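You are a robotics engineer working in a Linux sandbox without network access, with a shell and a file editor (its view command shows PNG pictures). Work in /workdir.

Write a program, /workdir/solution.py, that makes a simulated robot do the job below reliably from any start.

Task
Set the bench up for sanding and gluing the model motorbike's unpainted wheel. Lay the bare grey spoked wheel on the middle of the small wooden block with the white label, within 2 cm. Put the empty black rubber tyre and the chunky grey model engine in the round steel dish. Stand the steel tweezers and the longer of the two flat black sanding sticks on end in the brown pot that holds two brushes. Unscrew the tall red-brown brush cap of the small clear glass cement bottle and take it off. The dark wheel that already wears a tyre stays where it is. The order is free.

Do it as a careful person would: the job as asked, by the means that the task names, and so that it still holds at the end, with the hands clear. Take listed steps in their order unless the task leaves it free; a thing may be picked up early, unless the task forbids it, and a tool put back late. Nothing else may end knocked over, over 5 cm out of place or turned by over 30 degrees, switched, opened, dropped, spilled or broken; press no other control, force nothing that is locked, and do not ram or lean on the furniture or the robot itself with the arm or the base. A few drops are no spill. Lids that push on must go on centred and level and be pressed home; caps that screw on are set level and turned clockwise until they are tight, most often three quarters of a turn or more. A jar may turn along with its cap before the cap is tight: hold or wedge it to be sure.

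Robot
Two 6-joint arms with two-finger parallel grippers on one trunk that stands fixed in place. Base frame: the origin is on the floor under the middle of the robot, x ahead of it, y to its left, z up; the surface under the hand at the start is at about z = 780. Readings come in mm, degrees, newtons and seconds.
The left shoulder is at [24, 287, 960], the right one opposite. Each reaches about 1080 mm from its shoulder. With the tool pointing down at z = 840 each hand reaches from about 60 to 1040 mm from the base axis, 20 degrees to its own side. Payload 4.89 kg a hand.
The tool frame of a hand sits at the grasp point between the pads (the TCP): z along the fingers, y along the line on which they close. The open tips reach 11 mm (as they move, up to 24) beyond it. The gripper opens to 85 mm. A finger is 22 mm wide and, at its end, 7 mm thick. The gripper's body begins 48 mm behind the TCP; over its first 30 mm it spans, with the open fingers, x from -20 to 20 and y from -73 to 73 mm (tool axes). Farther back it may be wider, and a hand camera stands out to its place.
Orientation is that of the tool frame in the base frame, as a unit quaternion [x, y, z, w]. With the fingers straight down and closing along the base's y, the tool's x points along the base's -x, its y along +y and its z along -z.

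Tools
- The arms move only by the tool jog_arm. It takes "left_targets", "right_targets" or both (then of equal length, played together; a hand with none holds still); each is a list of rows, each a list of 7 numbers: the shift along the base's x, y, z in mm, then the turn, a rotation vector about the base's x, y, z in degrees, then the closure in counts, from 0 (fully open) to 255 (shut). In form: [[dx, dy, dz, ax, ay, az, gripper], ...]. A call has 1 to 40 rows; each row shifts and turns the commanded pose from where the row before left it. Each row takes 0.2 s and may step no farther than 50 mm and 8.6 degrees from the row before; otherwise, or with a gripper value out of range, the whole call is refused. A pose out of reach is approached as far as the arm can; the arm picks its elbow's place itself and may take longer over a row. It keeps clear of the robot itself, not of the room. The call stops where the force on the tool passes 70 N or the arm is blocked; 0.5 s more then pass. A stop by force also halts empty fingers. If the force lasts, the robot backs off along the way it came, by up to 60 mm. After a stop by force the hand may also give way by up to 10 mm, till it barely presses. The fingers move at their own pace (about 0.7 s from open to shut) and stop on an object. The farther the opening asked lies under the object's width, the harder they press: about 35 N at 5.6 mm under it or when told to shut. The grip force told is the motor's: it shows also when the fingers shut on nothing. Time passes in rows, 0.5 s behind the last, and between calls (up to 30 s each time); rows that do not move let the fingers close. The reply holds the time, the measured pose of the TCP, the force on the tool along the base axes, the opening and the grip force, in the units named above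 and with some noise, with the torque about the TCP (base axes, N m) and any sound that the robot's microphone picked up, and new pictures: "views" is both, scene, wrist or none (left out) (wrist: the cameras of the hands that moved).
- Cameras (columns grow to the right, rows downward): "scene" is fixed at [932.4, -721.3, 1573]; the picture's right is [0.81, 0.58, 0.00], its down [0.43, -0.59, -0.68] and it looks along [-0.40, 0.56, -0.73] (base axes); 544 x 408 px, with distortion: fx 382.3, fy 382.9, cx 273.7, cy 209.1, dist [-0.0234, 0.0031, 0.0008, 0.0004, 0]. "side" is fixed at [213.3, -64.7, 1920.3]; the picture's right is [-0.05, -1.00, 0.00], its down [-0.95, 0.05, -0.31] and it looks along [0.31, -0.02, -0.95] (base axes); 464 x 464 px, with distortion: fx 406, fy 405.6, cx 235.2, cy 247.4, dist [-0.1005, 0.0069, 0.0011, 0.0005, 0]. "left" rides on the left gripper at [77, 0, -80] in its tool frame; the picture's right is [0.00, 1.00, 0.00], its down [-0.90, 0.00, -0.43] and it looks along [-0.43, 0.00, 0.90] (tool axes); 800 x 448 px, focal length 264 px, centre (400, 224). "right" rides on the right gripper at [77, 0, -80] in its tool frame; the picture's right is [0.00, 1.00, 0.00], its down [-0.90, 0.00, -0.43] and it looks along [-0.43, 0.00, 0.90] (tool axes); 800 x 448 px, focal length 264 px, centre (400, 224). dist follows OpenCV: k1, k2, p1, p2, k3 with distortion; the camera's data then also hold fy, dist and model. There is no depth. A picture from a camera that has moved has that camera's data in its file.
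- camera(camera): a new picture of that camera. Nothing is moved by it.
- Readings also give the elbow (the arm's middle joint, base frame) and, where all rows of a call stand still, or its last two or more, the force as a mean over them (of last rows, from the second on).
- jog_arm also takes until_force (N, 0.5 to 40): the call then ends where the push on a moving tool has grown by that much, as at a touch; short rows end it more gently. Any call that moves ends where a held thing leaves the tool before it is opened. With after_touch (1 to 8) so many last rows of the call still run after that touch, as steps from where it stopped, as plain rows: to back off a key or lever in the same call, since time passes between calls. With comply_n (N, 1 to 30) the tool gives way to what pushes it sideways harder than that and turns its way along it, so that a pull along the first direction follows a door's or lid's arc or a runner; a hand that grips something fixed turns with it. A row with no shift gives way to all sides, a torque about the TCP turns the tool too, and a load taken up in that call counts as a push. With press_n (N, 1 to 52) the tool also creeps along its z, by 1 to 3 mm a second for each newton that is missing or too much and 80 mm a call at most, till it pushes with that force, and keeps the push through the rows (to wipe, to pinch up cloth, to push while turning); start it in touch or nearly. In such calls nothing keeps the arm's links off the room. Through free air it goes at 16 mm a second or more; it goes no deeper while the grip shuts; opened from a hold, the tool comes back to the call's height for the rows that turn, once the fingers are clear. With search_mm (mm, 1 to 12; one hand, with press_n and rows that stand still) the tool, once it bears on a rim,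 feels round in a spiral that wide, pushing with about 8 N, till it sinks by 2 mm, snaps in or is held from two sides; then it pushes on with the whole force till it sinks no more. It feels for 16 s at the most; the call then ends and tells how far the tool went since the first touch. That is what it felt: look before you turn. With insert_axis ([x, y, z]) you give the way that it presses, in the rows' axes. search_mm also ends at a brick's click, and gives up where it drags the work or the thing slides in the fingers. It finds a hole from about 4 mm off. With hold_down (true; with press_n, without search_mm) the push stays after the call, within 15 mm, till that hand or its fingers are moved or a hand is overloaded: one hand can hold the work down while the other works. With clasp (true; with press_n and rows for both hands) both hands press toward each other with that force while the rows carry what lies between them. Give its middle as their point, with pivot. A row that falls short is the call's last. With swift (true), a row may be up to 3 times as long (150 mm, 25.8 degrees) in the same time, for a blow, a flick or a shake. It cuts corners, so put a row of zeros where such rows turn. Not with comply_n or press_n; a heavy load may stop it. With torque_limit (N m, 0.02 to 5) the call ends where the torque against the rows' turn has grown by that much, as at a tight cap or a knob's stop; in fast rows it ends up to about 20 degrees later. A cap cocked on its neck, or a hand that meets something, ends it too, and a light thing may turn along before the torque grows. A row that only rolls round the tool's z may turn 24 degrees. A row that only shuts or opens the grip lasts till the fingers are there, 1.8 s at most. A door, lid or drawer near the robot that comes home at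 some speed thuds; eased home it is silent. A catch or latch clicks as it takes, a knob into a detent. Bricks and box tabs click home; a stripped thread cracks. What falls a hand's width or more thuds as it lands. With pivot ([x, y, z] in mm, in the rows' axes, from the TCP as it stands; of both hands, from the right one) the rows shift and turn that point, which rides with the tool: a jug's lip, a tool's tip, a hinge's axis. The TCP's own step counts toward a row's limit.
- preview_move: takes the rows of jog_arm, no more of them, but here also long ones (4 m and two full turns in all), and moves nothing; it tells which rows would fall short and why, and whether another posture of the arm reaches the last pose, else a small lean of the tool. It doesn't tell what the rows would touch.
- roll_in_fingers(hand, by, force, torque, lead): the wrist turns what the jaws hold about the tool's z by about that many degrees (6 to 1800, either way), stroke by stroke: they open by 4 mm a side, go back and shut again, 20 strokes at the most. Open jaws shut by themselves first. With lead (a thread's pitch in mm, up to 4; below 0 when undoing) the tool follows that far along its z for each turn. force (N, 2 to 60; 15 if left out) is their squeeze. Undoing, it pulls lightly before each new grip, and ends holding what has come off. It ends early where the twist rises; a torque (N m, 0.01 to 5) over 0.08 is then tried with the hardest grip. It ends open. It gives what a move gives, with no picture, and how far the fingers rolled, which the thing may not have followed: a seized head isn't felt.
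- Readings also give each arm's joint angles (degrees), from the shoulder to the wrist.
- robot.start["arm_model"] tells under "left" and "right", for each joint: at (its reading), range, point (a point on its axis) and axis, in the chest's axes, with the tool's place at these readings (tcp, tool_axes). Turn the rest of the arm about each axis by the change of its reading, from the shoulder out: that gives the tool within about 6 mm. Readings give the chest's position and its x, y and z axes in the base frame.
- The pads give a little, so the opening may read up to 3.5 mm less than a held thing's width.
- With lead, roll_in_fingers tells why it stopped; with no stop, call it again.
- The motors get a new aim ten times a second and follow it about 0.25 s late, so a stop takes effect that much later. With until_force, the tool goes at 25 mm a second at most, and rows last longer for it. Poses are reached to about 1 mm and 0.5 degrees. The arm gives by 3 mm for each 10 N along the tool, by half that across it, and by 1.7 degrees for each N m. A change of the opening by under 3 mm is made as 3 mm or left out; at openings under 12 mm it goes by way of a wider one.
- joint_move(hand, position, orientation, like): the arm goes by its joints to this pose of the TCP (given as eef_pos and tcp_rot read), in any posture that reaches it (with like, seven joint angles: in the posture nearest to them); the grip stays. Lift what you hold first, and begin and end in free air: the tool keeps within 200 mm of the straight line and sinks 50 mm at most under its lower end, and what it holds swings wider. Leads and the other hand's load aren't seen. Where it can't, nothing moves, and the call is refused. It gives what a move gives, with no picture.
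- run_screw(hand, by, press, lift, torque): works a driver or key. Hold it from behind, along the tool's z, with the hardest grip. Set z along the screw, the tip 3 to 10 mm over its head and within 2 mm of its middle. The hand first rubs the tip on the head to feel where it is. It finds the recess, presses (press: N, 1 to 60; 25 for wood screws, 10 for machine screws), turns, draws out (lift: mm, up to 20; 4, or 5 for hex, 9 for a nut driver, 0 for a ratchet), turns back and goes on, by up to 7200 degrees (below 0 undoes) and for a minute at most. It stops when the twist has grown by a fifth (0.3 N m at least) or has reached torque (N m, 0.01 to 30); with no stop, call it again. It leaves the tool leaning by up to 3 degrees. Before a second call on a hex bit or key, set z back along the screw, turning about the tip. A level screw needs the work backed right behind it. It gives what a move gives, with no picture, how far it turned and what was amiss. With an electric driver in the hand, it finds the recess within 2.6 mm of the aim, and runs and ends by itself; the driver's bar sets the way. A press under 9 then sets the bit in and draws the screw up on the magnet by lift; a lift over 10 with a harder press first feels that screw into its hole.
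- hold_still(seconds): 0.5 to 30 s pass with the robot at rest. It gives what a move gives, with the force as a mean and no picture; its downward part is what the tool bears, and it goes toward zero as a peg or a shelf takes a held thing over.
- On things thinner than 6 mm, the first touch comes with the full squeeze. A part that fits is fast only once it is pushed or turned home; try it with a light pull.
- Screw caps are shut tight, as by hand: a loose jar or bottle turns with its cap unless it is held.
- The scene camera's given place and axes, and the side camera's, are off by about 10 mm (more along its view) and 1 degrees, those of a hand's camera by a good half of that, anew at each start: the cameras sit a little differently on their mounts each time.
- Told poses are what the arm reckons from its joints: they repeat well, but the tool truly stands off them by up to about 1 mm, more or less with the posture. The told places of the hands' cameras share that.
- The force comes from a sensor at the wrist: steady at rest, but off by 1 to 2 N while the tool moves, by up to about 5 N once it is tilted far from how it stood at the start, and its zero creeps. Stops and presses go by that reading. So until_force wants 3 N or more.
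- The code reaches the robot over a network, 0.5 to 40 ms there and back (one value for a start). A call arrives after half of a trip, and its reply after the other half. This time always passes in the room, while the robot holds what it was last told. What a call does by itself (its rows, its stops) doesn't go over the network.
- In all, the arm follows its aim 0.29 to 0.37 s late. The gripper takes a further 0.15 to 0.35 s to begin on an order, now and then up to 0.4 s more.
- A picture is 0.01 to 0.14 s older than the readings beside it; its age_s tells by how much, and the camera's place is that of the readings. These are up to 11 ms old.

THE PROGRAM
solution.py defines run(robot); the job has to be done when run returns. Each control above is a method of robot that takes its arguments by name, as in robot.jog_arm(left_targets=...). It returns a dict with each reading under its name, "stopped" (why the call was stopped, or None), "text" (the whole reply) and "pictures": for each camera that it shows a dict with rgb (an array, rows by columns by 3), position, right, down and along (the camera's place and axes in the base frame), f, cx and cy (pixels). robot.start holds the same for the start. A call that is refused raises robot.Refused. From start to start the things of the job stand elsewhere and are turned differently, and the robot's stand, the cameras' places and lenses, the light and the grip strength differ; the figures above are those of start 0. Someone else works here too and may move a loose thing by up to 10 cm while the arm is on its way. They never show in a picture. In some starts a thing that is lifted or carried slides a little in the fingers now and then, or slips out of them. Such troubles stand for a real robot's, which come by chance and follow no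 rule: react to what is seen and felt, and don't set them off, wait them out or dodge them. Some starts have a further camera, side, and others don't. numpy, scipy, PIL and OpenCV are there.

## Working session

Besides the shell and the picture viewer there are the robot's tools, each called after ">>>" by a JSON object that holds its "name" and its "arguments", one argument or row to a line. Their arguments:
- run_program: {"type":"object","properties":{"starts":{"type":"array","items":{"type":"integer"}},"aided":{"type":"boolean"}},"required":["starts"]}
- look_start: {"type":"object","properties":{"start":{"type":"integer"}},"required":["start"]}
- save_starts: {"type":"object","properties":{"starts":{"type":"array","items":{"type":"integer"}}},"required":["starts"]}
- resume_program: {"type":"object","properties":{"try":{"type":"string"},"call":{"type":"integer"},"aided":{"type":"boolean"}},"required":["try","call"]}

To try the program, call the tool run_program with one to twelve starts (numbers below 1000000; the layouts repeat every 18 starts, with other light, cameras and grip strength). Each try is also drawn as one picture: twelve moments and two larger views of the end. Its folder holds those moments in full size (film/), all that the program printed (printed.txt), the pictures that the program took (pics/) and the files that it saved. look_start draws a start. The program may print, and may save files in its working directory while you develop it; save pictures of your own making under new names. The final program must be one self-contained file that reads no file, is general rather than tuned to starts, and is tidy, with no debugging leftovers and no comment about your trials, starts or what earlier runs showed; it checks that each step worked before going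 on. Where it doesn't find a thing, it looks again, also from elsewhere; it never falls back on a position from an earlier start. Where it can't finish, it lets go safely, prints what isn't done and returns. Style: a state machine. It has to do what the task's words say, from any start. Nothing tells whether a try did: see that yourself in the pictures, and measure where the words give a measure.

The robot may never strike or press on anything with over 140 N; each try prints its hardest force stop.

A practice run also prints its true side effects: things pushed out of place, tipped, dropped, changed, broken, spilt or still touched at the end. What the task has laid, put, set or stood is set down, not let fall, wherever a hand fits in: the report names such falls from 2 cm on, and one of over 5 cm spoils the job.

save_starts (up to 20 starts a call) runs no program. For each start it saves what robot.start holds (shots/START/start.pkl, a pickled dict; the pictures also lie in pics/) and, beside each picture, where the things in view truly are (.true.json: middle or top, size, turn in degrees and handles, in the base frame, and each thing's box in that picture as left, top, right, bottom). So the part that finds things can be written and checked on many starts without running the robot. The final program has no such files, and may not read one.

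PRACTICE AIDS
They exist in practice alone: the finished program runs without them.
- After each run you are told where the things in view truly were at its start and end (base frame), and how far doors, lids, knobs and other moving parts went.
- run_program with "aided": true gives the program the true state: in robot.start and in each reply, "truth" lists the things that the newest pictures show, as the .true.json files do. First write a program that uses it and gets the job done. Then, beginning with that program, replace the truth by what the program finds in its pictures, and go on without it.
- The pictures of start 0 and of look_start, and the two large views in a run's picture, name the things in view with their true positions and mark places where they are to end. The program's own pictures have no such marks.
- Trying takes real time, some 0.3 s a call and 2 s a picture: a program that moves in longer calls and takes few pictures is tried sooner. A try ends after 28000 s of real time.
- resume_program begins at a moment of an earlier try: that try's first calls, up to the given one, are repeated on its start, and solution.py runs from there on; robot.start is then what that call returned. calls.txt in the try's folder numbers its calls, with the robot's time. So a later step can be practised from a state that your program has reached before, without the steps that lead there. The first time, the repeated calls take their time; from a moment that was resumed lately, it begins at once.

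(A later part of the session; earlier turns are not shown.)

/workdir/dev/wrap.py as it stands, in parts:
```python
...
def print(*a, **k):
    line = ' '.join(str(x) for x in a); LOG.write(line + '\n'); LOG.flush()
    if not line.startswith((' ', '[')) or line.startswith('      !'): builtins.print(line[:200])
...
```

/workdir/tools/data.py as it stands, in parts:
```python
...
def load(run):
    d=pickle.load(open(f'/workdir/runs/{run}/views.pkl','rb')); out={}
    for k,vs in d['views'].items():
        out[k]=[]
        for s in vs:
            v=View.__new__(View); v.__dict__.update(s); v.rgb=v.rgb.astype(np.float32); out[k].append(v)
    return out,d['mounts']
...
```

View /workdir/view/ends.png

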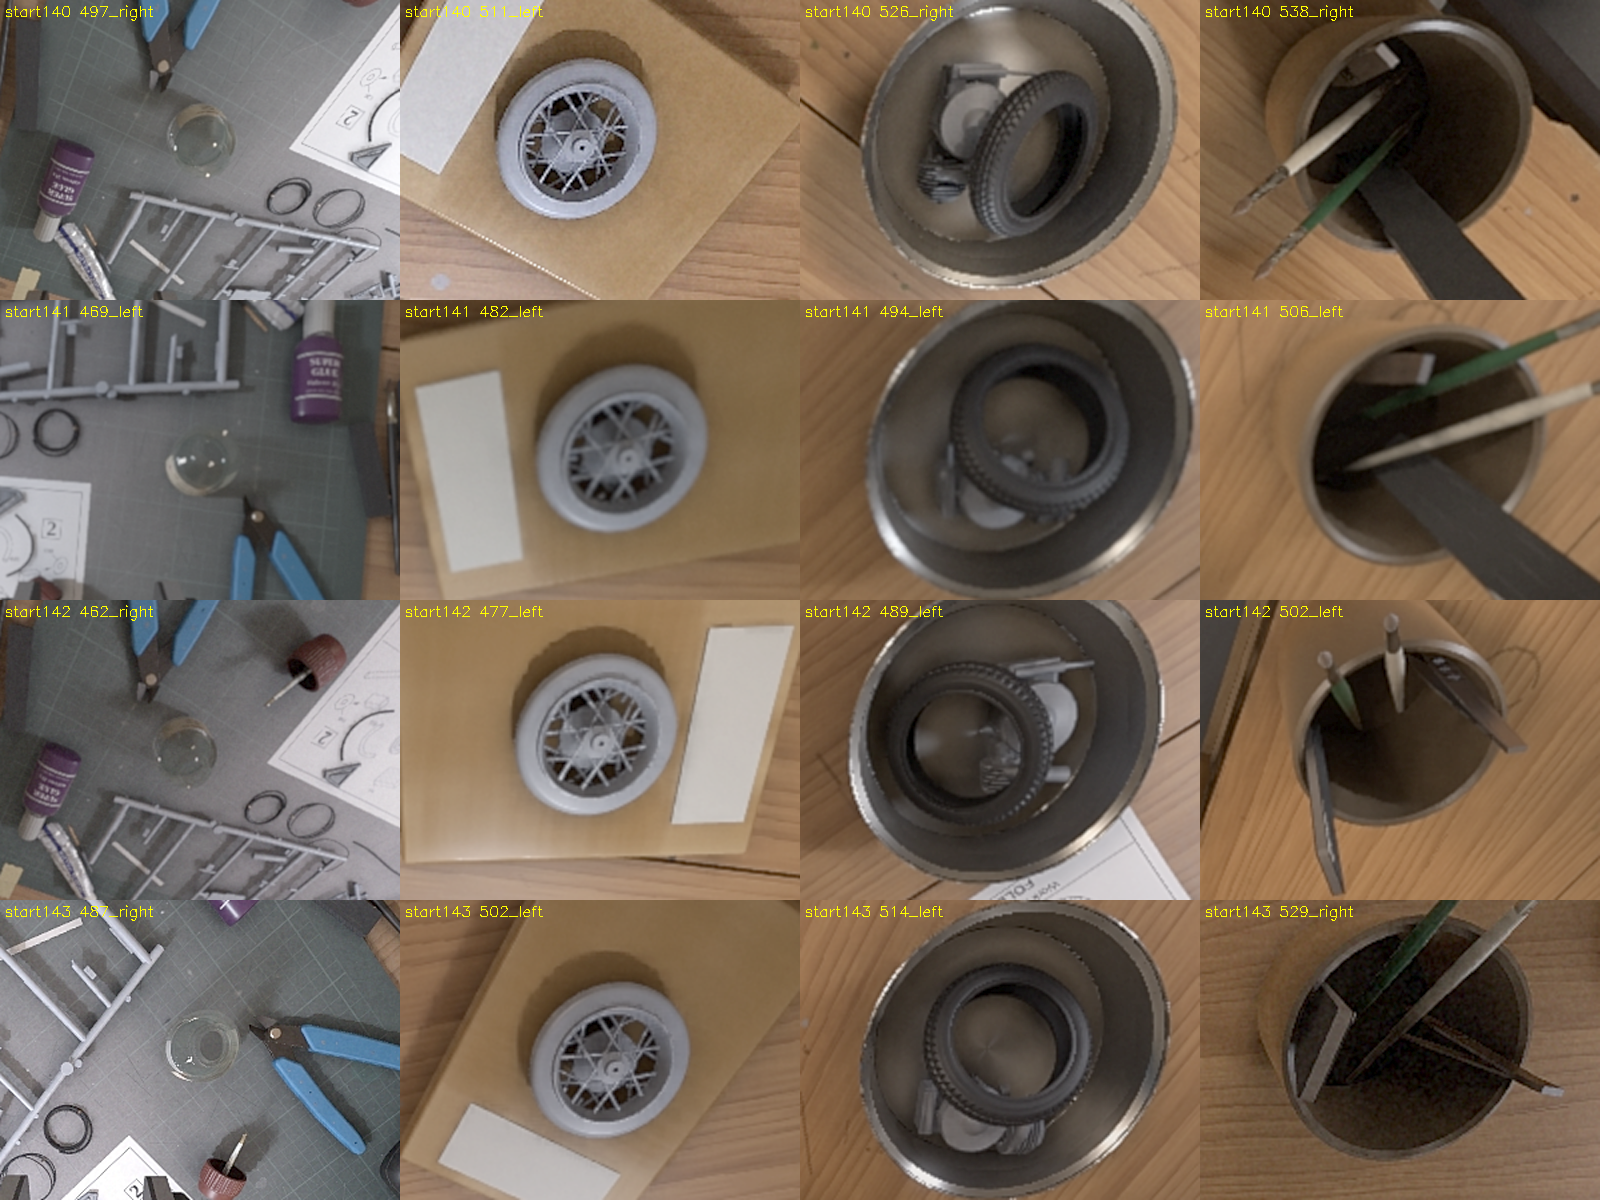

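>>> {"name": "run_program", "arguments": {
  "starts": [144,145,146,147]
}}

```text
start 144: the program ran to its end; ended at 665 s after 502 calls; force stops 0; side effects: none; picture: runs/039_start144/film.png
truly, at the start (base frame, mm): grey spoked wheel middle [750.0, 96.0, 791.0], turned -97.0 degrees; wooden display base middle [403.0, 269.0, 789.0], turned 118.0 degrees; black rubber tyre middle [887.0, 172.0, 790.0]; dish top [504.0, 10.0, 794.0], turned -150.0 degrees; grey model engine middle [880.0, -68.0, 796.0], turned 93.0 degrees; steel tweezers middle [646.0, 59.0, 785.0], turned 85.0 degrees; brush pot middle [369.0, -353.0, 822.0], turned 3.0 degrees; broad sanding stick middle [902.0, -250.0, 785.0], turned -154.0 degrees; glass cement bottle middle [929.0, -138.0, 806.0], turned -94.0 degrees; green paint brush middle [385.0, -341.0, 848.0], turned 94.0 degrees; white paint brush middle [386.0, -363.0, 848.0], turned 93.0 degrees; timer dial middle [675.0, -335.0, 828.0], turned to 0.0 degrees (shut 0.0, open 355.0); steel parts dish middle [504.0, 10.0, 801.0], turned -150.0 degrees; kitchen timer middle [675.0, -335.0, 797.0], turned -90.0 degrees; tweezer leg middle [652.0, 51.0, 785.0], turned to -0.0 degrees (shut 0.0, open 6.0); right mouse button middle [756.0, -235.0, 810.0], turned to -0.0 degrees (shut 0.0, open 2.0)
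truly, at the end (base frame, mm): grey spoked wheel middle [403.0, 268.0, 803.0], turned -86.0 degrees; wooden display base middle [403.0, 269.0, 789.0], turned 118.0 degrees; black rubber tyre middle [511.0, 3.0, 813.0]; dish top [503.0, 11.0, 794.0], turned -149.0 degrees; grey model engine middle [490.0, 22.0, 807.0], turned 50.0 degrees; steel tweezers middle [360.0, -324.0, 840.0], turned -89.0 degrees; brush pot middle [369.0, -353.0, 822.0], turned 4.0 degrees; broad sanding stick middle [371.0, -383.0, 855.0], turned -83.0 degrees; glass cement bottle middle [930.0, -138.0, 806.0], turned -94.0 degrees; white paint brush middle [386.0, -362.0, 847.0], turned 89.0 degrees; green paint brush middle [385.0, -342.0, 847.0], turned 98.0 degrees; tweezer leg middle [366.0, -323.0, 848.0], turned to -0.0 degrees (shut 0.0, open 6.0)
truly, parts that move: timer dial turns from 0 (shut) to 355 (open) degrees: 0 at the start, 0 to 0 on the way, 0 at the end; tweezer leg turns from 0 (shut) to 6 (open) degrees: -0 at the start, -0 to -0 on the way, -0 at the end; right mouse button turns from 0 (shut) to 2 (open) degrees: -0 at the start, -0 to -0 on the way, -0 at the end; lamp head turns from -25 (shut) to 45 (open) degrees: 0 at the start, 0 to 0 on the way, 0 at the end; left mouse button turns from 0 (shut) to 2 (open) degrees: -0 at the start, -0 to -0 on the way, -0 at the end; scroll wheel turns from 0 (shut) to 360 (open) degrees: 0 at the start, 0 to 0 on the way, 0 at the end; nipper handle turns from 0 (shut) to 18 (open) degrees: -0 at the start, -0 to -0 on the way, -0 at the end; turntable switch turns from 0 (shut) to 24 (open) degrees: -0 at the start, -0 to -0 on the way, -0 at the end
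The job is done.

start 145: the program ran to its end; ended at 671 s after 497 calls; force stops 0; side effects: none; picture: runs/039_start145/film.png
truly, at the start (base frame, mm): grey spoked wheel middle [571.0, 105.0, 791.0], turned -141.0 degrees; wooden display base middle [426.0, 330.0, 789.0], turned 98.0 degrees; black rubber tyre middle [737.0, 172.0, 790.0]; dish top [259.0, 68.0, 794.0], turned -68.0 degrees; grey model engine middle [589.0, -30.0, 796.0], turned -48.0 degrees; steel tweezers middle [486.0, 8.0, 785.0], turned 52.0 degrees; brush pot middle [220.0, -187.0, 822.0], turned -155.0 degrees; broad sanding stick middle [752.0, -250.0, 785.0], turned -154.0 degrees; glass cement bottle middle [779.0, -138.0, 806.0], turned -94.0 degrees; lamp head middle [690.0, 468.0, 1173.0], turned to 0.0 degrees (shut -25.0, open 45.0); timer dial middle [525.0, -335.0, 828.0], turned to 0.0 degrees (shut 0.0, open 355.0); narrow sprue middle [648.0, 257.0, 787.0], turned -90.0 degrees; right mouse button middle [606.0, -235.0, 810.0], turned to -0.0 degrees (shut 0.0, open 2.0); left mouse button middle [603.0, -200.0, 810.0], turned to -0.0 degrees (shut 0.0, open 2.0); scroll wheel middle [612.0, -217.0, 802.0], turned to 0.0 degrees (shut 0.0, open 360.0); black computer mouse middle [580.0, -219.0, 801.0], turned -87.0 degrees
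truly, at the end (base frame, mm): grey spoked wheel middle [426.0, 328.0, 803.0], turned -129.0 degrees; wooden display base middle [426.0, 330.0, 789.0], turned 98.0 degrees; black rubber tyre middle [249.0, 63.0, 814.0]; dish top [259.0, 68.0, 794.0], turned -68.0 degrees; grey model engine middle [270.0, 76.0, 807.0], turned -45.0 degrees; steel tweezers middle [206.0, -160.0, 840.0], turned -70.0 degrees; brush pot middle [220.0, -187.0, 822.0], turned -156.0 degrees; broad sanding stick middle [229.0, -215.0, 855.0], turned 109.0 degrees; glass cement bottle middle [779.0, -138.0, 806.0], turned -94.0 degrees; wooden stirrer middle [507.0, 605.0, 781.0], turned -88.0 degrees; yellow paint brush middle [542.0, 590.0, 782.0], turned -96.0 degrees; pencil middle [550.0, -575.0, 784.0], turned -2.0 degrees; blue paint brush middle [581.0, 615.0, 783.0], turned -85.0 degrees; magnifying glass middle [600.0, -700.0, 789.0], turned -20.0 degrees; red paint brush middle [616.0, 605.0, 782.0], turned -92.0 degrees; lamp head middle [690.0, 468.0, 1173.0], turned to 0.0 degrees (shut -25.0, open 45.0)
truly, parts that move: lamp head turns from -25 (shut) to 45 (open) degrees: 0 at the start, 0 to 0 on the way, 0 at the end; timer dial turns from 0 (shut) to 355 (open) degrees: 0 at the start, 0 to 0 on the way, 0 at the end; right mouse button turns from 0 (shut) to 2 (open) degrees: -0 at the start, -0 to -0 on the way, -0 at the end; left mouse button turns from 0 (shut) to 2 (open) degrees: -0 at the start, -0 to -0 on the way, -0 at the end; scroll wheel turns from 0 (shut) to 360 (open) degrees: 0 at the start, 0 to 0 on the way, 0 at the end; tweezer leg turns from 0 (shut) to 6 (open) degrees: -0 at the start, -0 to 2.3 on the way, -0 at the end; nipper handle turns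 from 0 (shut) to 18 (open) degrees: -0 at the start, -0 to -0 on the way, -0 at the end; turntable switch turns from 0 (shut) to 24 (open) degrees: -0 at the start, -0 to -0 on the way, -0 at the end
take: the left hand was stopped: stopped in row 4 (left hand): the held thing left the tool; the commanded pose is now the measured one
The job is done.

start 146: the program ran to its end; ended at 693 s after 532 calls; force stops 0; side effects: none; picture: runs/039_start146/film.png
truly, at the start (base frame, mm): grey spoked wheel middle [830.0, 176.0, 791.0], turned -75.0 degrees; wooden display base middle [490.0, 409.0, 789.0], turned 140.0 degrees; black rubber tyre middle [836.0, 322.0, 790.0]; dish top [362.0, 248.0, 794.0], turned 100.0 degrees; grey model engine middle [586.0, 164.0, 793.0], turned 94.0 degrees; steel tweezers middle [775.0, 103.0, 788.0], turned -176.0 degrees; brush pot middle [406.0, -198.0, 822.0], turned -4.0 degrees; broad sanding stick middle [852.0, -100.0, 785.0], turned -154.0 degrees; glass cement bottle middle [879.0, 12.0, 806.0], turned -94.0 degrees; lamp head middle [790.0, 618.0, 1173.0], turned to 0.0 degrees (shut -25.0, open 45.0); green paint brush middle [423.0, -188.0, 848.0], turned 86.0 degrees; white paint brush middle [422.0, -210.0, 848.0], turned 85.0 degrees; narrow sprue middle [748.0, 407.0, 787.0], turned -90.0 degrees; timer dial middle [625.0, -185.0, 828.0], turned to 0.0 degrees (shut 0.0, open 355.0); instruction sheet middle [707.0, 175.0, 783.0], its own corners [[552.0, 268.0, 780.0], [567.0, 61.0, 780.0], [861.0, 82.0, 783.0], [846.0, 289.0, 784.0]], 100% lying open; steel parts dish middle [362.0, 248.0, 801.0], turned 100.0 degrees
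truly, at the end (base frame, mm): grey spoked wheel middle [491.0, 411.0, 803.0], turned -27.0 degrees; wooden display base middle [490.0, 409.0, 789.0], turned 140.0 degrees; black rubber tyre middle [351.0, 252.0, 814.0]; dish top [362.0, 248.0, 794.0], turned 100.0 degrees; grey model engine middle [377.0, 242.0, 807.0], turned 75.0 degrees; steel tweezers middle [400.0, -224.0, 840.0], turned 109.0 degrees; brush pot middle [406.0, -198.0, 822.0], turned -4.0 degrees; broad sanding stick middle [413.0, -170.0, 855.0], turned 77.0 degrees; glass cement bottle middle [879.0, 12.0, 806.0], turned -94.0 degrees; wooden stirrer middle [607.0, 755.0, 781.0], turned -88.0 degrees; yellow paint brush middle [642.0, 741.0, 782.0], turned -96.0 degrees
truly, parts that move: lamp head turns from -25 (shut) to 45 (open) degrees: 0 at the start, 0 to 0 on the way, 0 at the end; timer dial turns from 0 (shut) to 355 (open) degrees: 0 at the start, 0 to 0 on the way, 0 at the end; left mouse button turns from 0 (shut) to 2 (open) degrees: -0 at the start, -0 to -0 on the way, -0 at the end; right mouse button turns from 0 (shut) to 2 (open) degrees: -0 at the start, -0 to -0 on the way, -0 at the end; tweezer leg turns from 0 (shut) to 6 (open) degrees: -0 at the start, -0 to 3.1 on the way, -0 at the end; scroll wheel turns from 0 (shut) to 360 (open) degrees: 0 at the start, 0 to 0 on the way, 0 at the end; nipper handle turns from 0 (shut) to 18 (open) degrees: -0 at the start, -0 to -0 on the way, -0 at the end; turntable switch turns from 0 (shut) to 24 (open) degrees: -0 at the start, -0 to -0 on the way, -0 at the end
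take: a finger came down on something beside the wheel
carry: the left hand was stopped: stopped in row 10 (left hand): the held thing left the tool; the commanded pose is now the measured one
The job is done.

start 147: the program ran to its end; ended at 632 s after 468 calls; force stops 0; side effects: none; picture: runs/039_start147/film.png
truly, at the start (base frame, mm): grey spoked wheel middle [780.0, 26.0, 791.0], turned -75.0 degrees; wooden display base middle [461.0, 285.0, 789.0], turned -155.0 degrees; black rubber tyre middle [787.0, 172.0, 790.0]; dish top [320.0, -42.0, 794.0], turned -100.0 degrees; grey model engine middle [797.0, 103.0, 796.0], turned -96.0 degrees; steel tweezers middle [686.0, 26.0, 788.0], turned -128.0 degrees; brush pot middle [490.0, -149.0, 822.0], turned 87.0 degrees; broad sanding stick middle [802.0, -250.0, 785.0], turned -154.0 degrees; glass cement bottle middle [829.0, -138.0, 806.0], turned -94.0 degrees; timer dial middle [575.0, -335.0, 828.0], turned to 0.0 degrees (shut 0.0, open 355.0); right mouse button middle [656.0, -235.0, 810.0], turned to -0.0 degrees (shut 0.0, open 2.0); white paint brush middle [502.0, -133.0, 848.0], turned 177.0 degrees; left mouse button middle [653.0, -200.0, 810.0], turned to -0.0 degrees (shut 0.0, open 2.0); green paint brush middle [480.0, -132.0, 848.0], turned 178.0 degrees; scroll wheel middle [662.0, -218.0, 802.0], turned to 0.0 degrees (shut 0.0, open 360.0); black computer mouse middle [630.0, -219.0, 801.0], turned -87.0 degrees
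truly, at the end (base frame, mm): grey spoked wheel middle [460.0, 283.0, 803.0], turned -49.0 degrees; wooden display base middle [461.0, 285.0, 789.0], turned -155.0 degrees; black rubber tyre middle [331.0, -39.0, 813.0]; dish top [320.0, -42.0, 794.0], turned -100.0 degrees; grey model engine middle [303.0, -46.0, 807.0], turned -68.0 degrees; steel tweezers middle [518.0, -143.0, 840.0], turned -156.0 degrees; brush pot middle [490.0, -149.0, 822.0], turned 87.0 degrees; broad sanding stick middle [461.0, -152.0, 855.0], turned 180.0 degrees; glass cement bottle middle [830.0, -138.0, 806.0], turned -95.0 degrees; wooden stirrer middle [557.0, 605.0, 781.0], turned -88.0 degrees; yellow paint brush middle [592.0, 590.0, 782.0], turned -96.0 degrees; pencil middle [600.0, -575.0, 784.0], turned -2.0 degrees; blue paint brush middle [631.0, 615.0, 783.0], turned -85.0 degrees; magnifying glass middle [650.0, -700.0, 789.0], turned -20.0 degrees; red paint brush middle [666.0, 605.0, 782.0], turned -92.0 degrees
truly, parts that move: timer dial turns from 0 (shut) to 355 (open) degrees: 0 at the start, 0 to 0 on the way, 0 at the end; right mouse button turns from 0 (shut) to 2 (open) degrees: -0 at the start, -0 to -0 on the way, -0 at the end; left mouse button turns from 0 (shut) to 2 (open) degrees: -0 at the start, -0 to -0 on the way, -0 at the end; scroll wheel turns from 0 (shut) to 360 (open) degrees: 0 at the start, 0 to 0 on the way, 0 at the end; lamp head turns from -25 (shut) to 45 (open) degrees: 0 at the start, 0 to 0 on the way, 0 at the end; tweezer leg turns from 0 (shut) to 6 (open) degrees: -0 at the start, -0 to 3.7 on the way, -0 at the end; nipper handle turns from 0 (shut) to 18 (open) degrees: -0 at the start, -0 to -0 on the way, -0 at the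 end; turntable switch turns from 0 (shut) to 24 (open) degrees: -0 at the start, -0 to -0 on the way, -0 at the end
The job is done.
```

```bash
cd /workdir && python3 tools/ends.py 039_start144 930 -138 403 269 503 11 369 -353 039_start145 779 -138 426 330 259 68 220 -187 039_start146 879 12 490 409 362 248 406 -198 039_start147 830 -138 461 285 320 -42 490 -149; head -5 runs/039_start145/calls.txt; grep -n "left the tool\|stopped" runs/039_start14[56]/calls.txt | head; cat runs/039_start145/printed.txt runs/039_start146/printed.txt | cut -c1-200
```

```text
1 0.3 s preview_move
2 3.8 s jog_arm
3 3.8 s preview_move
4 5.6 s jog_arm
5 5.6 s camera
take: the left hand was stopped: stopped in row 4 (left hand): the held thing left the tool; the commanded pose is now the measured one
The job is done.
take: a finger came down on something beside the wheel
carry: the left hand was stopped: stopped in row 10 (left hand): the held thing left the tool; the commanded pose is now the measured one
The job is done.
```

View /workdir/view/ends.png

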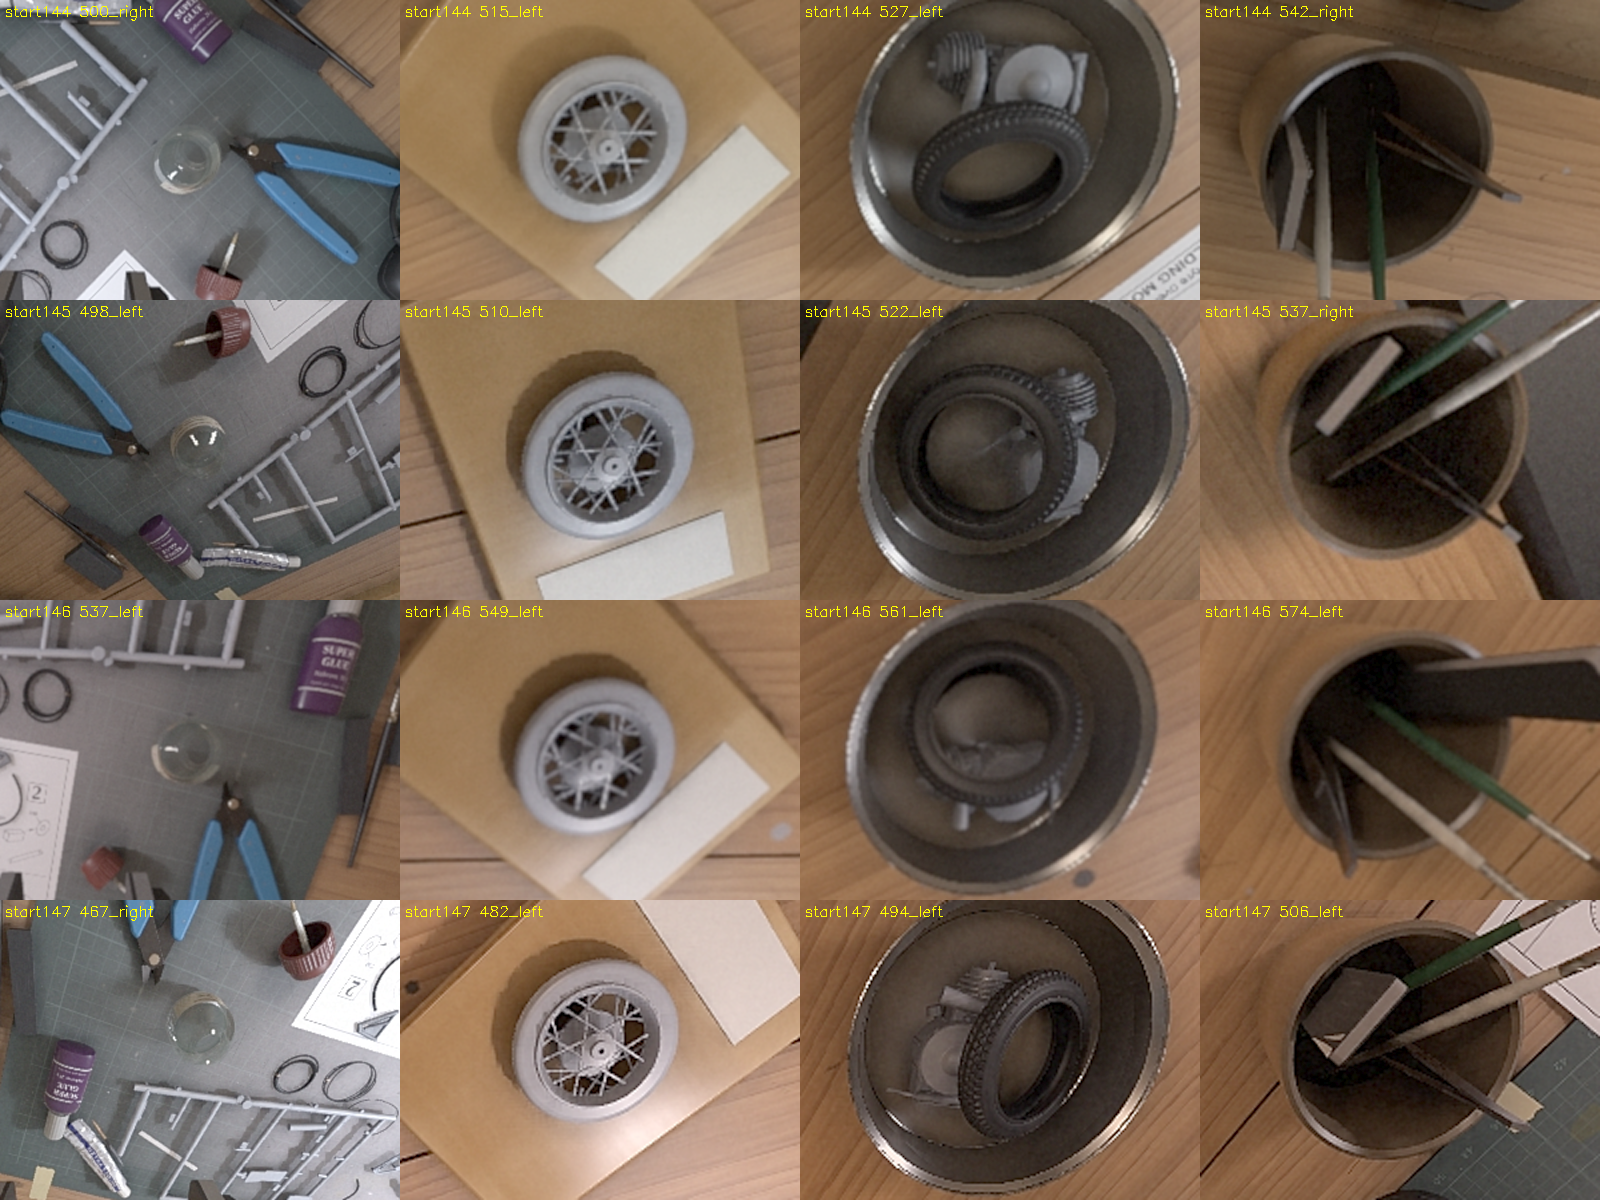

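>>> {"name": "run_program", "arguments": {
  "starts": [148,150,153,154]
}}

```text
start 148: the program ran to its end; ended at 638 s after 495 calls; force stops 0; side effects: none; picture: runs/040_start148/film.png
truly, at the start (base frame, mm): grey spoked wheel middle [657.0, 36.0, 791.0], turned 126.0 degrees; wooden display base middle [292.0, 312.0, 789.0], turned -166.0 degrees; black rubber tyre middle [786.0, 272.0, 790.0]; dish top [329.0, 46.0, 794.0], turned 32.0 degrees; grey model engine middle [768.0, 176.0, 796.0], turned 175.0 degrees; steel tweezers middle [616.0, 169.0, 788.0], turned 178.0 degrees; brush pot middle [310.0, -110.0, 822.0], turned -82.0 degrees; broad sanding stick middle [802.0, -150.0, 785.0], turned -154.0 degrees; glass cement bottle middle [829.0, -38.0, 806.0], turned -94.0 degrees; timer dial middle [575.0, -235.0, 828.0], turned to 0.0 degrees (shut 0.0, open 355.0); lamp head middle [740.0, 568.0, 1173.0], turned to 0.0 degrees (shut -25.0, open 45.0); kitchen timer middle [575.0, -235.0, 797.0], turned -90.0 degrees; right mouse button middle [656.0, -135.0, 810.0], turned to -0.0 degrees (shut 0.0, open 2.0); left mouse button middle [653.0, -100.0, 810.0], turned to -0.0 degrees (shut 0.0, open 2.0); black computer mouse middle [630.0, -119.0, 801.0], turned -87.0 degrees; green paint brush middle [323.0, -125.0, 848.0], turned 8.0 degrees
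truly, at the end (base frame, mm): grey spoked wheel middle [291.0, 312.0, 803.0], turned 121.0 degrees; wooden display base middle [292.0, 312.0, 789.0], turned -166.0 degrees; black rubber tyre middle [321.0, 37.0, 813.0]; dish top [329.0, 46.0, 794.0], turned 32.0 degrees; grey model engine middle [342.0, 57.0, 807.0], turned 131.0 degrees; steel tweezers middle [334.0, -117.0, 839.0], turned 131.0 degrees; brush pot middle [310.0, -110.0, 822.0], turned -82.0 degrees; broad sanding stick middle [283.0, -121.0, 855.0], turned -150.0 degrees; glass cement bottle middle [831.0, -37.0, 806.0], turned -93.0 degrees; wooden stirrer middle [557.0, 705.0, 781.0], turned -88.0 degrees; yellow paint brush middle [592.0, 691.0, 782.0], turned -96.0 degrees; blue paint brush middle [631.0, 715.0, 783.0], turned -85.0 degrees; red paint brush middle [666.0, 705.0, 782.0], turned -92.0 degrees; pencil middle [600.0, -475.0, 784.0], turned -2.0 degrees; lamp head middle [740.0, 568.0, 1173.0], turned to 0.0 degrees (shut -25.0, open 45.0); magnifying glass middle [650.0, -600.0, 789.0], turned -20.0 degrees
truly, parts that move: timer dial turns from 0 (shut) to 355 (open) degrees: 0 at the start, 0 to 0 on the way, 0 at the end; lamp head turns from -25 (shut) to 45 (open) degrees: 0 at the start, 0 to 0 on the way, 0 at the end; right mouse button turns from 0 (shut) to 2 (open) degrees: -0 at the start, -0 to -0 on the way, -0 at the end; left mouse button turns from 0 (shut) to 2 (open) degrees: -0 at the start, -0 to -0 on the way, -0 at the end; tweezer leg turns from 0 (shut) to 6 (open) degrees: -0 at the start, -0 to 2 on the way, -0 at the end; scroll wheel turns from 0 (shut) to 360 (open) degrees: 0 at the start, 0 to 0 on the way, 0 at the end; nipper handle turns from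 0 (shut) to 18 (open) degrees: -0 at the start, -0 to -0 on the way, -0 at the end; turntable switch turns from 0 (shut) to 24 (open) degrees: -0 at the start, -0 to -0 on the way, -0 at the end
The job is done.

start 150: the program ran to its end; ended at 648 s after 497 calls; force stops 0; side effects: none; picture: runs/040_start150/film.png
truly, at the start (base frame, mm): grey spoked wheel middle [762.0, 69.0, 791.0], turned -122.0 degrees; wooden display base middle [419.0, 297.0, 789.0], turned 142.0 degrees; black rubber tyre middle [787.0, 172.0, 790.0]; dish top [358.0, -28.0, 794.0], turned 114.0 degrees; grey model engine middle [558.0, 21.0, 793.0], turned 141.0 degrees; steel tweezers middle [664.0, -43.0, 788.0], turned -150.0 degrees; brush pot middle [426.0, -382.0, 822.0], turned 155.0 degrees; broad sanding stick middle [802.0, -250.0, 785.0], turned -154.0 degrees; glass cement bottle middle [829.0, -138.0, 806.0], turned -94.0 degrees; white paint brush middle [416.0, -365.0, 848.0], turned -115.0 degrees; timer dial middle [575.0, -335.0, 828.0], turned to 0.0 degrees (shut 0.0, open 355.0); green paint brush middle [406.0, -385.0, 848.0], turned -115.0 degrees; kitchen timer middle [575.0, -335.0, 797.0], turned -90.0 degrees; right mouse button middle [656.0, -235.0, 810.0], turned to -0.0 degrees (shut 0.0, open 2.0); instruction sheet middle [657.0, 25.0, 783.0], its own corners [[502.0, 118.0, 780.0], [517.0, -89.0, 780.0], [811.0, -68.0, 783.0], [797.0, 139.0, 784.0]], 100% lying open; left mouse button middle [653.0, -200.0, 810.0], turned to -0.0 degrees (shut 0.0, open 2.0)
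truly, at the end (base frame, mm): grey spoked wheel middle [420.0, 297.0, 803.0], turned -112.0 degrees; wooden display base middle [419.0, 297.0, 789.0], turned 142.0 degrees; black rubber tyre middle [345.0, -37.0, 813.0]; dish top [358.0, -28.0, 794.0], turned 114.0 degrees; grey model engine middle [368.0, -19.0, 807.0], turned 136.0 degrees; steel tweezers middle [415.0, -410.0, 840.0], turned 61.0 degrees; brush pot middle [426.0, -382.0, 822.0], turned 154.0 degrees; broad sanding stick middle [439.0, -358.0, 855.0], turned 80.0 degrees; glass cement bottle middle [828.0, -139.0, 806.0], turned -95.0 degrees; tweezer leg middle [410.0, -408.0, 848.0], turned to -0.0 degrees (shut 0.0, open 6.0); wooden stirrer middle [557.0, 605.0, 781.0], turned -88.0 degrees; green paint brush middle [406.0, -384.0, 847.0], turned -110.0 degrees; yellow paint brush middle [592.0, 590.0, 782.0], turned -96.0 degrees; white paint brush middle [415.0, -365.0, 848.0], turned -120.0 degrees; pencil middle [600.0, -575.0, 784.0], turned -2.0 degrees; blue paint brush middle [631.0, 615.0, 783.0], turned -85.0 degrees
truly, parts that move: timer dial turns from 0 (shut) to 355 (open) degrees: 0 at the start, 0 to 0 on the way, 0 at the end; right mouse button turns from 0 (shut) to 2 (open) degrees: -0 at the start, -0 to -0 on the way, -0 at the end; left mouse button turns from 0 (shut) to 2 (open) degrees: -0 at the start, -0 to -0 on the way, -0 at the end; lamp head turns from -25 (shut) to 45 (open) degrees: 0 at the start, 0 to 0 on the way, 0 at the end; tweezer leg turns from 0 (shut) to 6 (open) degrees: -0 at the start, -0 to 3.6 on the way, -0 at the end; scroll wheel turns from 0 (shut) to 360 (open) degrees: 0 at the start, 0 to 0 on the way, 0 at the end; nipper handle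 turns from 0 (shut) to 18 (open) degrees: -0 at the start, -0 to -0 on the way, -0 at the end; turntable switch turns from 0 (shut) to 24 (open) degrees: -0 at the start, -0 to -0 on the way, -0 at the end
The job is done.

start 153: the program ran to its end; ended at 618 s after 467 calls; force stops 0; side effects: none; picture: runs/040_start153/film.png
truly, at the start (base frame, mm): grey spoked wheel middle [617.0, 201.0, 791.0], turned 59.0 degrees; wooden display base middle [420.0, 426.0, 789.0], turned -26.0 degrees; black rubber tyre middle [786.0, 272.0, 790.0]; dish top [366.0, 83.0, 794.0], turned -176.0 degrees; grey model engine middle [716.0, 211.0, 796.0], turned 74.0 degrees; steel tweezers middle [679.0, 87.0, 788.0], turned 92.0 degrees; brush pot middle [323.0, -31.0, 822.0], turned -96.0 degrees; broad sanding stick middle [802.0, -150.0, 785.0], turned -154.0 degrees; glass cement bottle middle [829.0, -38.0, 806.0], turned -94.0 degrees; lamp head middle [740.0, 568.0, 1173.0], turned to 0.0 degrees (shut -25.0, open 45.0); narrow sprue middle [698.0, 357.0, 787.0], turned -90.0 degrees; green paint brush middle [332.0, -49.0, 848.0], turned -6.0 degrees; white paint brush middle [310.0, -46.0, 848.0], turned -6.0 degrees; painted wheel middle [838.0, 397.0, 790.0], turned -70.0 degrees; timer dial middle [575.0, -235.0, 828.0], turned to 0.0 degrees (shut 0.0, open 355.0); short sprue middle [845.0, 314.0, 787.0], turned -90.0 degrees
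truly, at the end (base frame, mm): grey spoked wheel middle [421.0, 426.0, 803.0], turned 73.0 degrees; wooden display base middle [420.0, 426.0, 789.0], turned -26.0 degrees; black rubber tyre middle [369.0, 92.0, 814.0]; dish top [365.0, 85.0, 794.0], turned -175.0 degrees; grey model engine middle [348.0, 75.0, 807.0], turned 131.0 degrees; steel tweezers middle [346.0, -43.0, 839.0], turned 146.0 degrees; brush pot middle [323.0, -31.0, 822.0], turned -96.0 degrees; broad sanding stick middle [295.0, -33.0, 855.0], turned -163.0 degrees; glass cement bottle middle [829.0, -38.0, 806.0], turned -94.0 degrees; wooden stirrer middle [557.0, 705.0, 781.0], turned -88.0 degrees; yellow paint brush middle [592.0, 691.0, 782.0], turned -96.0 degrees; blue paint brush middle [631.0, 715.0, 783.0], turned -85.0 degrees; red paint brush middle [666.0, 705.0, 782.0], turned -92.0 degrees; pencil middle [600.0, -475.0, 784.0], turned -2.0 degrees; lamp head middle [740.0, 568.0, 1173.0], turned to 0.0 degrees (shut -25.0, open 45.0); magnifying glass middle [650.0, -600.0, 789.0], turned -20.0 degrees
truly, parts that move: lamp head turns from -25 (shut) to 45 (open) degrees: 0 at the start, 0 to 0 on the way, 0 at the end; timer dial turns from 0 (shut) to 355 (open) degrees: 0 at the start, 0 to 0 on the way, 0 at the end; tweezer leg turns from 0 (shut) to 6 (open) degrees: -0 at the start, -0 to 2.7 on the way, -0 at the end; left mouse button turns from 0 (shut) to 2 (open) degrees: -0 at the start, -0 to -0 on the way, -0 at the end; right mouse button turns from 0 (shut) to 2 (open) degrees: -0 at the start, -0 to -0 on the way, -0 at the end; scroll wheel turns from 0 (shut) to 360 (open) degrees: 0 at the start, 0 to 0 on the way, 0 at the end; nipper handle turns from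 0 (shut) to 18 (open) degrees: -0 at the start, -0 to -0 on the way, -0 at the end; turntable switch turns from 0 (shut) to 24 (open) degrees: -0 at the start, -0 to -0 on the way, -0 at the end
The job is done.

start 154: the program ran to its end; ended at 692 s after 508 calls; force stops 0; side effects: none; picture: runs/040_start154/film.png
truly, at the start (base frame, mm): grey spoked wheel middle [780.0, 25.0, 791.0], turned -75.0 degrees; wooden display base middle [335.0, 227.0, 789.0], turned 6.0 degrees; black rubber tyre middle [787.0, 172.0, 790.0]; dish top [358.0, -102.0, 794.0], turned -83.0 degrees; grey model engine middle [608.0, -47.0, 796.0], turned -94.0 degrees; steel tweezers middle [556.0, -60.0, 785.0], turned 112.0 degrees; brush pot middle [433.0, -264.0, 822.0], turned 167.0 degrees; broad sanding stick middle [802.0, -250.0, 785.0], turned -154.0 degrees; glass cement bottle middle [829.0, -138.0, 806.0], turned -94.0 degrees; white paint brush middle [419.0, -250.0, 848.0], turned -103.0 degrees; green paint brush middle [414.0, -271.0, 848.0], turned -103.0 degrees; timer dial middle [575.0, -335.0, 828.0], turned to 0.0 degrees (shut 0.0, open 355.0); kitchen timer middle [575.0, -335.0, 797.0], turned -90.0 degrees; right mouse button middle [656.0, -235.0, 810.0], turned to -0.0 degrees (shut 0.0, open 2.0); left mouse button middle [653.0, -200.0, 810.0], turned to -0.0 degrees (shut 0.0, open 2.0); black computer mouse middle [630.0, -219.0, 801.0], turned -87.0 degrees
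truly, at the end (base frame, mm): grey spoked wheel middle [335.0, 228.0, 803.0], turned -30.0 degrees; wooden display base middle [335.0, 227.0, 789.0], turned 6.0 degrees; black rubber tyre middle [364.0, -97.0, 813.0]; dish top [357.0, -103.0, 794.0], turned -84.0 degrees; grey model engine middle [334.0, -106.0, 807.0], turned -71.0 degrees; steel tweezers middle [435.0, -237.0, 840.0], turned -94.0 degrees; brush pot middle [433.0, -264.0, 822.0], turned 167.0 degrees; broad sanding stick middle [426.0, -293.0, 855.0], turned -101.0 degrees; glass cement bottle middle [831.0, -138.0, 806.0], turned -93.0 degrees; pencil middle [600.0, -575.0, 784.0], turned -2.0 degrees; blue paint brush middle [631.0, 615.0, 783.0], turned -85.0 degrees; magnifying glass middle [650.0, -700.0, 789.0], turned -20.0 degrees; red paint brush middle [666.0, 605.0, 782.0], turned -92.0 degrees
truly, parts that move: timer dial turns from 0 (shut) to 355 (open) degrees: 0 at the start, 0 to 0 on the way, 0 at the end; right mouse button turns from 0 (shut) to 2 (open) degrees: -0 at the start, -0 to -0 on the way, -0 at the end; left mouse button turns from 0 (shut) to 2 (open) degrees: -0 at the start, -0 to -0 on the way, -0 at the end; tweezer leg turns from 0 (shut) to 6 (open) degrees: -0 at the start, -0 to -0 on the way, -0 at the end; lamp head turns from -25 (shut) to 45 (open) degrees: 0 at the start, 0 to 0 on the way, 0 at the end; nipper handle turns from 0 (shut) to 18 (open) degrees: -0 at the start, -0 to -0 on the way, -0 at the end; scroll wheel turns from 0 (shut) to 360 (open) degrees: 0 at the start, 0 to 0 on the way, 0 at the end; turntable switch turns from 0 (shut) to 24 (open) degrees: -0 at the start, -0 to -0 on the way, -0 at the end
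take: a finger came down on something beside the wheel
The job is done.
```

```bash
cd /workdir && python3 tools/ends.py 040_start148 831 -37 292 312 329 46 310 -110 040_start150 828 -139 419 297 358 -28 426 -382 040_start153 829 -38 420 426 365 85 323 -31 040_start154 831 -138 335 227 357 -103 433 -264
cat > tools/where.py <<'EOF'
import sys,glob,json,numpy as np
for run in sys.argv[1:]:
    fs=sorted(glob.glob(f'/workdir/runs/{run}/pics/*t.json'),key=lambda f:int(f.split('/')[-1].split('_')[0])); out=[]
    for f in fs:
        c=json.load(open(f)); n=int(f.split('/')[-1].split('_')[0])
        if n>84: out.append(f"{n}{f.split('_')[-1][0]}({c['position'][0]:.0f},{c['position'][1]:.0f},{c['position'][2]:.0f})")
    print(run,' '.join(out[:90]))
EOF
python3 tools/where.py 039_start145 039_start146
```

```text
039_start145 87r(684,-41,1045) 91r(674,-68,1076) 94r(791,2,1077) 97r(511,-120,1079) 104l(336,351,983) 107l(402,407,983) 110l(433,327,983) 113l(368,271,983) 117l(492,155,983) 120l(572,188,984) 123l(577,102,983) 126l(498,69,984) 134r(540,74,911) 146r(402,290,920) 158l(337,351,986) 161l(402,409,986) 164l(434,328,986) 167l(369,272,986) 171l(214,150,1004) 174l(300,141,1004) 177l(264,62,1005) 180l(178,72,1005) 184l(525,27,993) 187l(608,48,994) 190l(601,-38,994) 193l(517,-59,994) 197l(566,-1,922) 211l(229,103,942) 219l(213,150,1006) 222l(300,140,1006) 226l(263,62,1006) 229l(178,72,1006) 232l(703,200,980) 235l(787,222,979) 238l(780,136,980) 242l(696,114,980) 249r(718,124,908) 261r(218,34,936) 269r(224,-18,1006) 272r(178,55,1006) 275r(262,74,1006) 278r(307,2,1005) 282r(167,-262,1039) 285r(138,-181,1038) 288r(224,-180,1038) 291r(253,-260,1038) 294r(422,-59,978) 297r(408,26,978) 300r(494,11,978) 304r(508,-74,977) 310l(478,-7,927) 322l(395,12,980) 325l(450,79,980) 328l(495,5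,980) 331l(440,-61,979) 336l(472,-18,928) 345l(162,-31,989) 356r(229,-276,1041) 359r(155,-234,1042) 362r(219,-177,1041) 366r(294,-220,1041) 369r(660,-270,974) 372r(692,-189,974) 375r(757,-246,974) 378r(725,-325,974) 383r(767,-240,925) 394r(200,-134,1060) 397r(184,-90,1070) 401r(184,-91,1029) 409r(166,-262,1042) 412r(136,-180,1042) 415r(222,-179,1042) 418r(252,-259,1042) 422r(637,-190,1020) 425r(658,-106,1020) 428r(730,-154,1020) 431r(710,-237,1020) 435r(789,-158,956) 489l(643,-32,1070) 492l(725,-7,1070) 495l(723,-93,1070) 498l(640,-118,1070) 501l(336,352,986) 504l(401,408,986) 507l(433,327,986) 510l(368,272,986) 513l(212,150,1005) 516l(298,141,1006) 519l(261,62,1006) 522l(176,72,1006)
039_start146 87r(682,-43,1045) 91r(673,-70,1077) 94r(788,0,1077) 97r(510,-122,1080) 104l(398,412,984) 107l(450,481,983) 110l(498,409,984) 113l(447,340,984) 117l(688,223,982) 120l(757,275,982) 123l(783,194,982) 127l(715,142,982) 131l(788,190,911) 140l(692,120,984) 143l(711,203,984) 146l(784,158,984) 150l(765,74,984) 154l(820,132,911) 171l(668,204,984) 174l(600,255,984) 177l(671,304,984) 181l(740,252,985) 185l(703,306,913) 198l(445,411,917) 207l(505,318,986) 210l(428,356,985) 213l(490,416,985) 216l(567,377,986) 220l(282,296,1004) 223l(360,333,1004) 226l(369,247,1005) 229l(292,210,1004) 232l(500,213,990) 235l(575,255,990) 238l(589,170,990) 241l(514,129,990) 248r(584,127,921) 261r(345,206,943) 270r(267,240,1006) 273r(310,314,1006) 276r(366,249,1006) 279r(324,174,1006) 285l(687,341,981) 288l(746,404,981) 291l(786,328,981) 294l(728,265,981) 298l(994,397,971) 301l(996,310,972) 304l(914,337,971) 307l(912,423,971) 312l(798,301,911) 323l(317,265,947) 332l(279,295,1005) 335l(358,331,1005) 338l(366,246,1006) 341l(288,210,1006) 344l(359,-115,1038) 347l(445,-125,1038) 351l(408,-202,1037) 354l(322,-193,1038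) 357l(690,146,975) 360l(762,190,975) 363l(780,106,975) 366l(706,62,975) 370l(770,108,920) 380l(391,-147,1005) 389l(361,-115,1041) 392l(447,-124,1041) 395l(410,-203,1040) 398l(324,-193,1041) 404r(710,-156,974) 407r(730,-72,974) 410r(802,-119,974) 413r(783,-202,974) 420l(836,-108,926) 431l(397,-144,1050) 434l(382,-37,1043) 437l(382,-37,1002) 446l(361,-116,1041) 449l(447,-125,1041) 452l(410,-203,1041) 455l(325,-193,1040) 458l(921,24,1017) 461l(889,-56,1017) 464l(824,0,1017) 468l(856,80,1017) 474r(869,-10,955) 527l(923,23,1031) 531l(891,-56,1031) 534l(826,0,1032)
```

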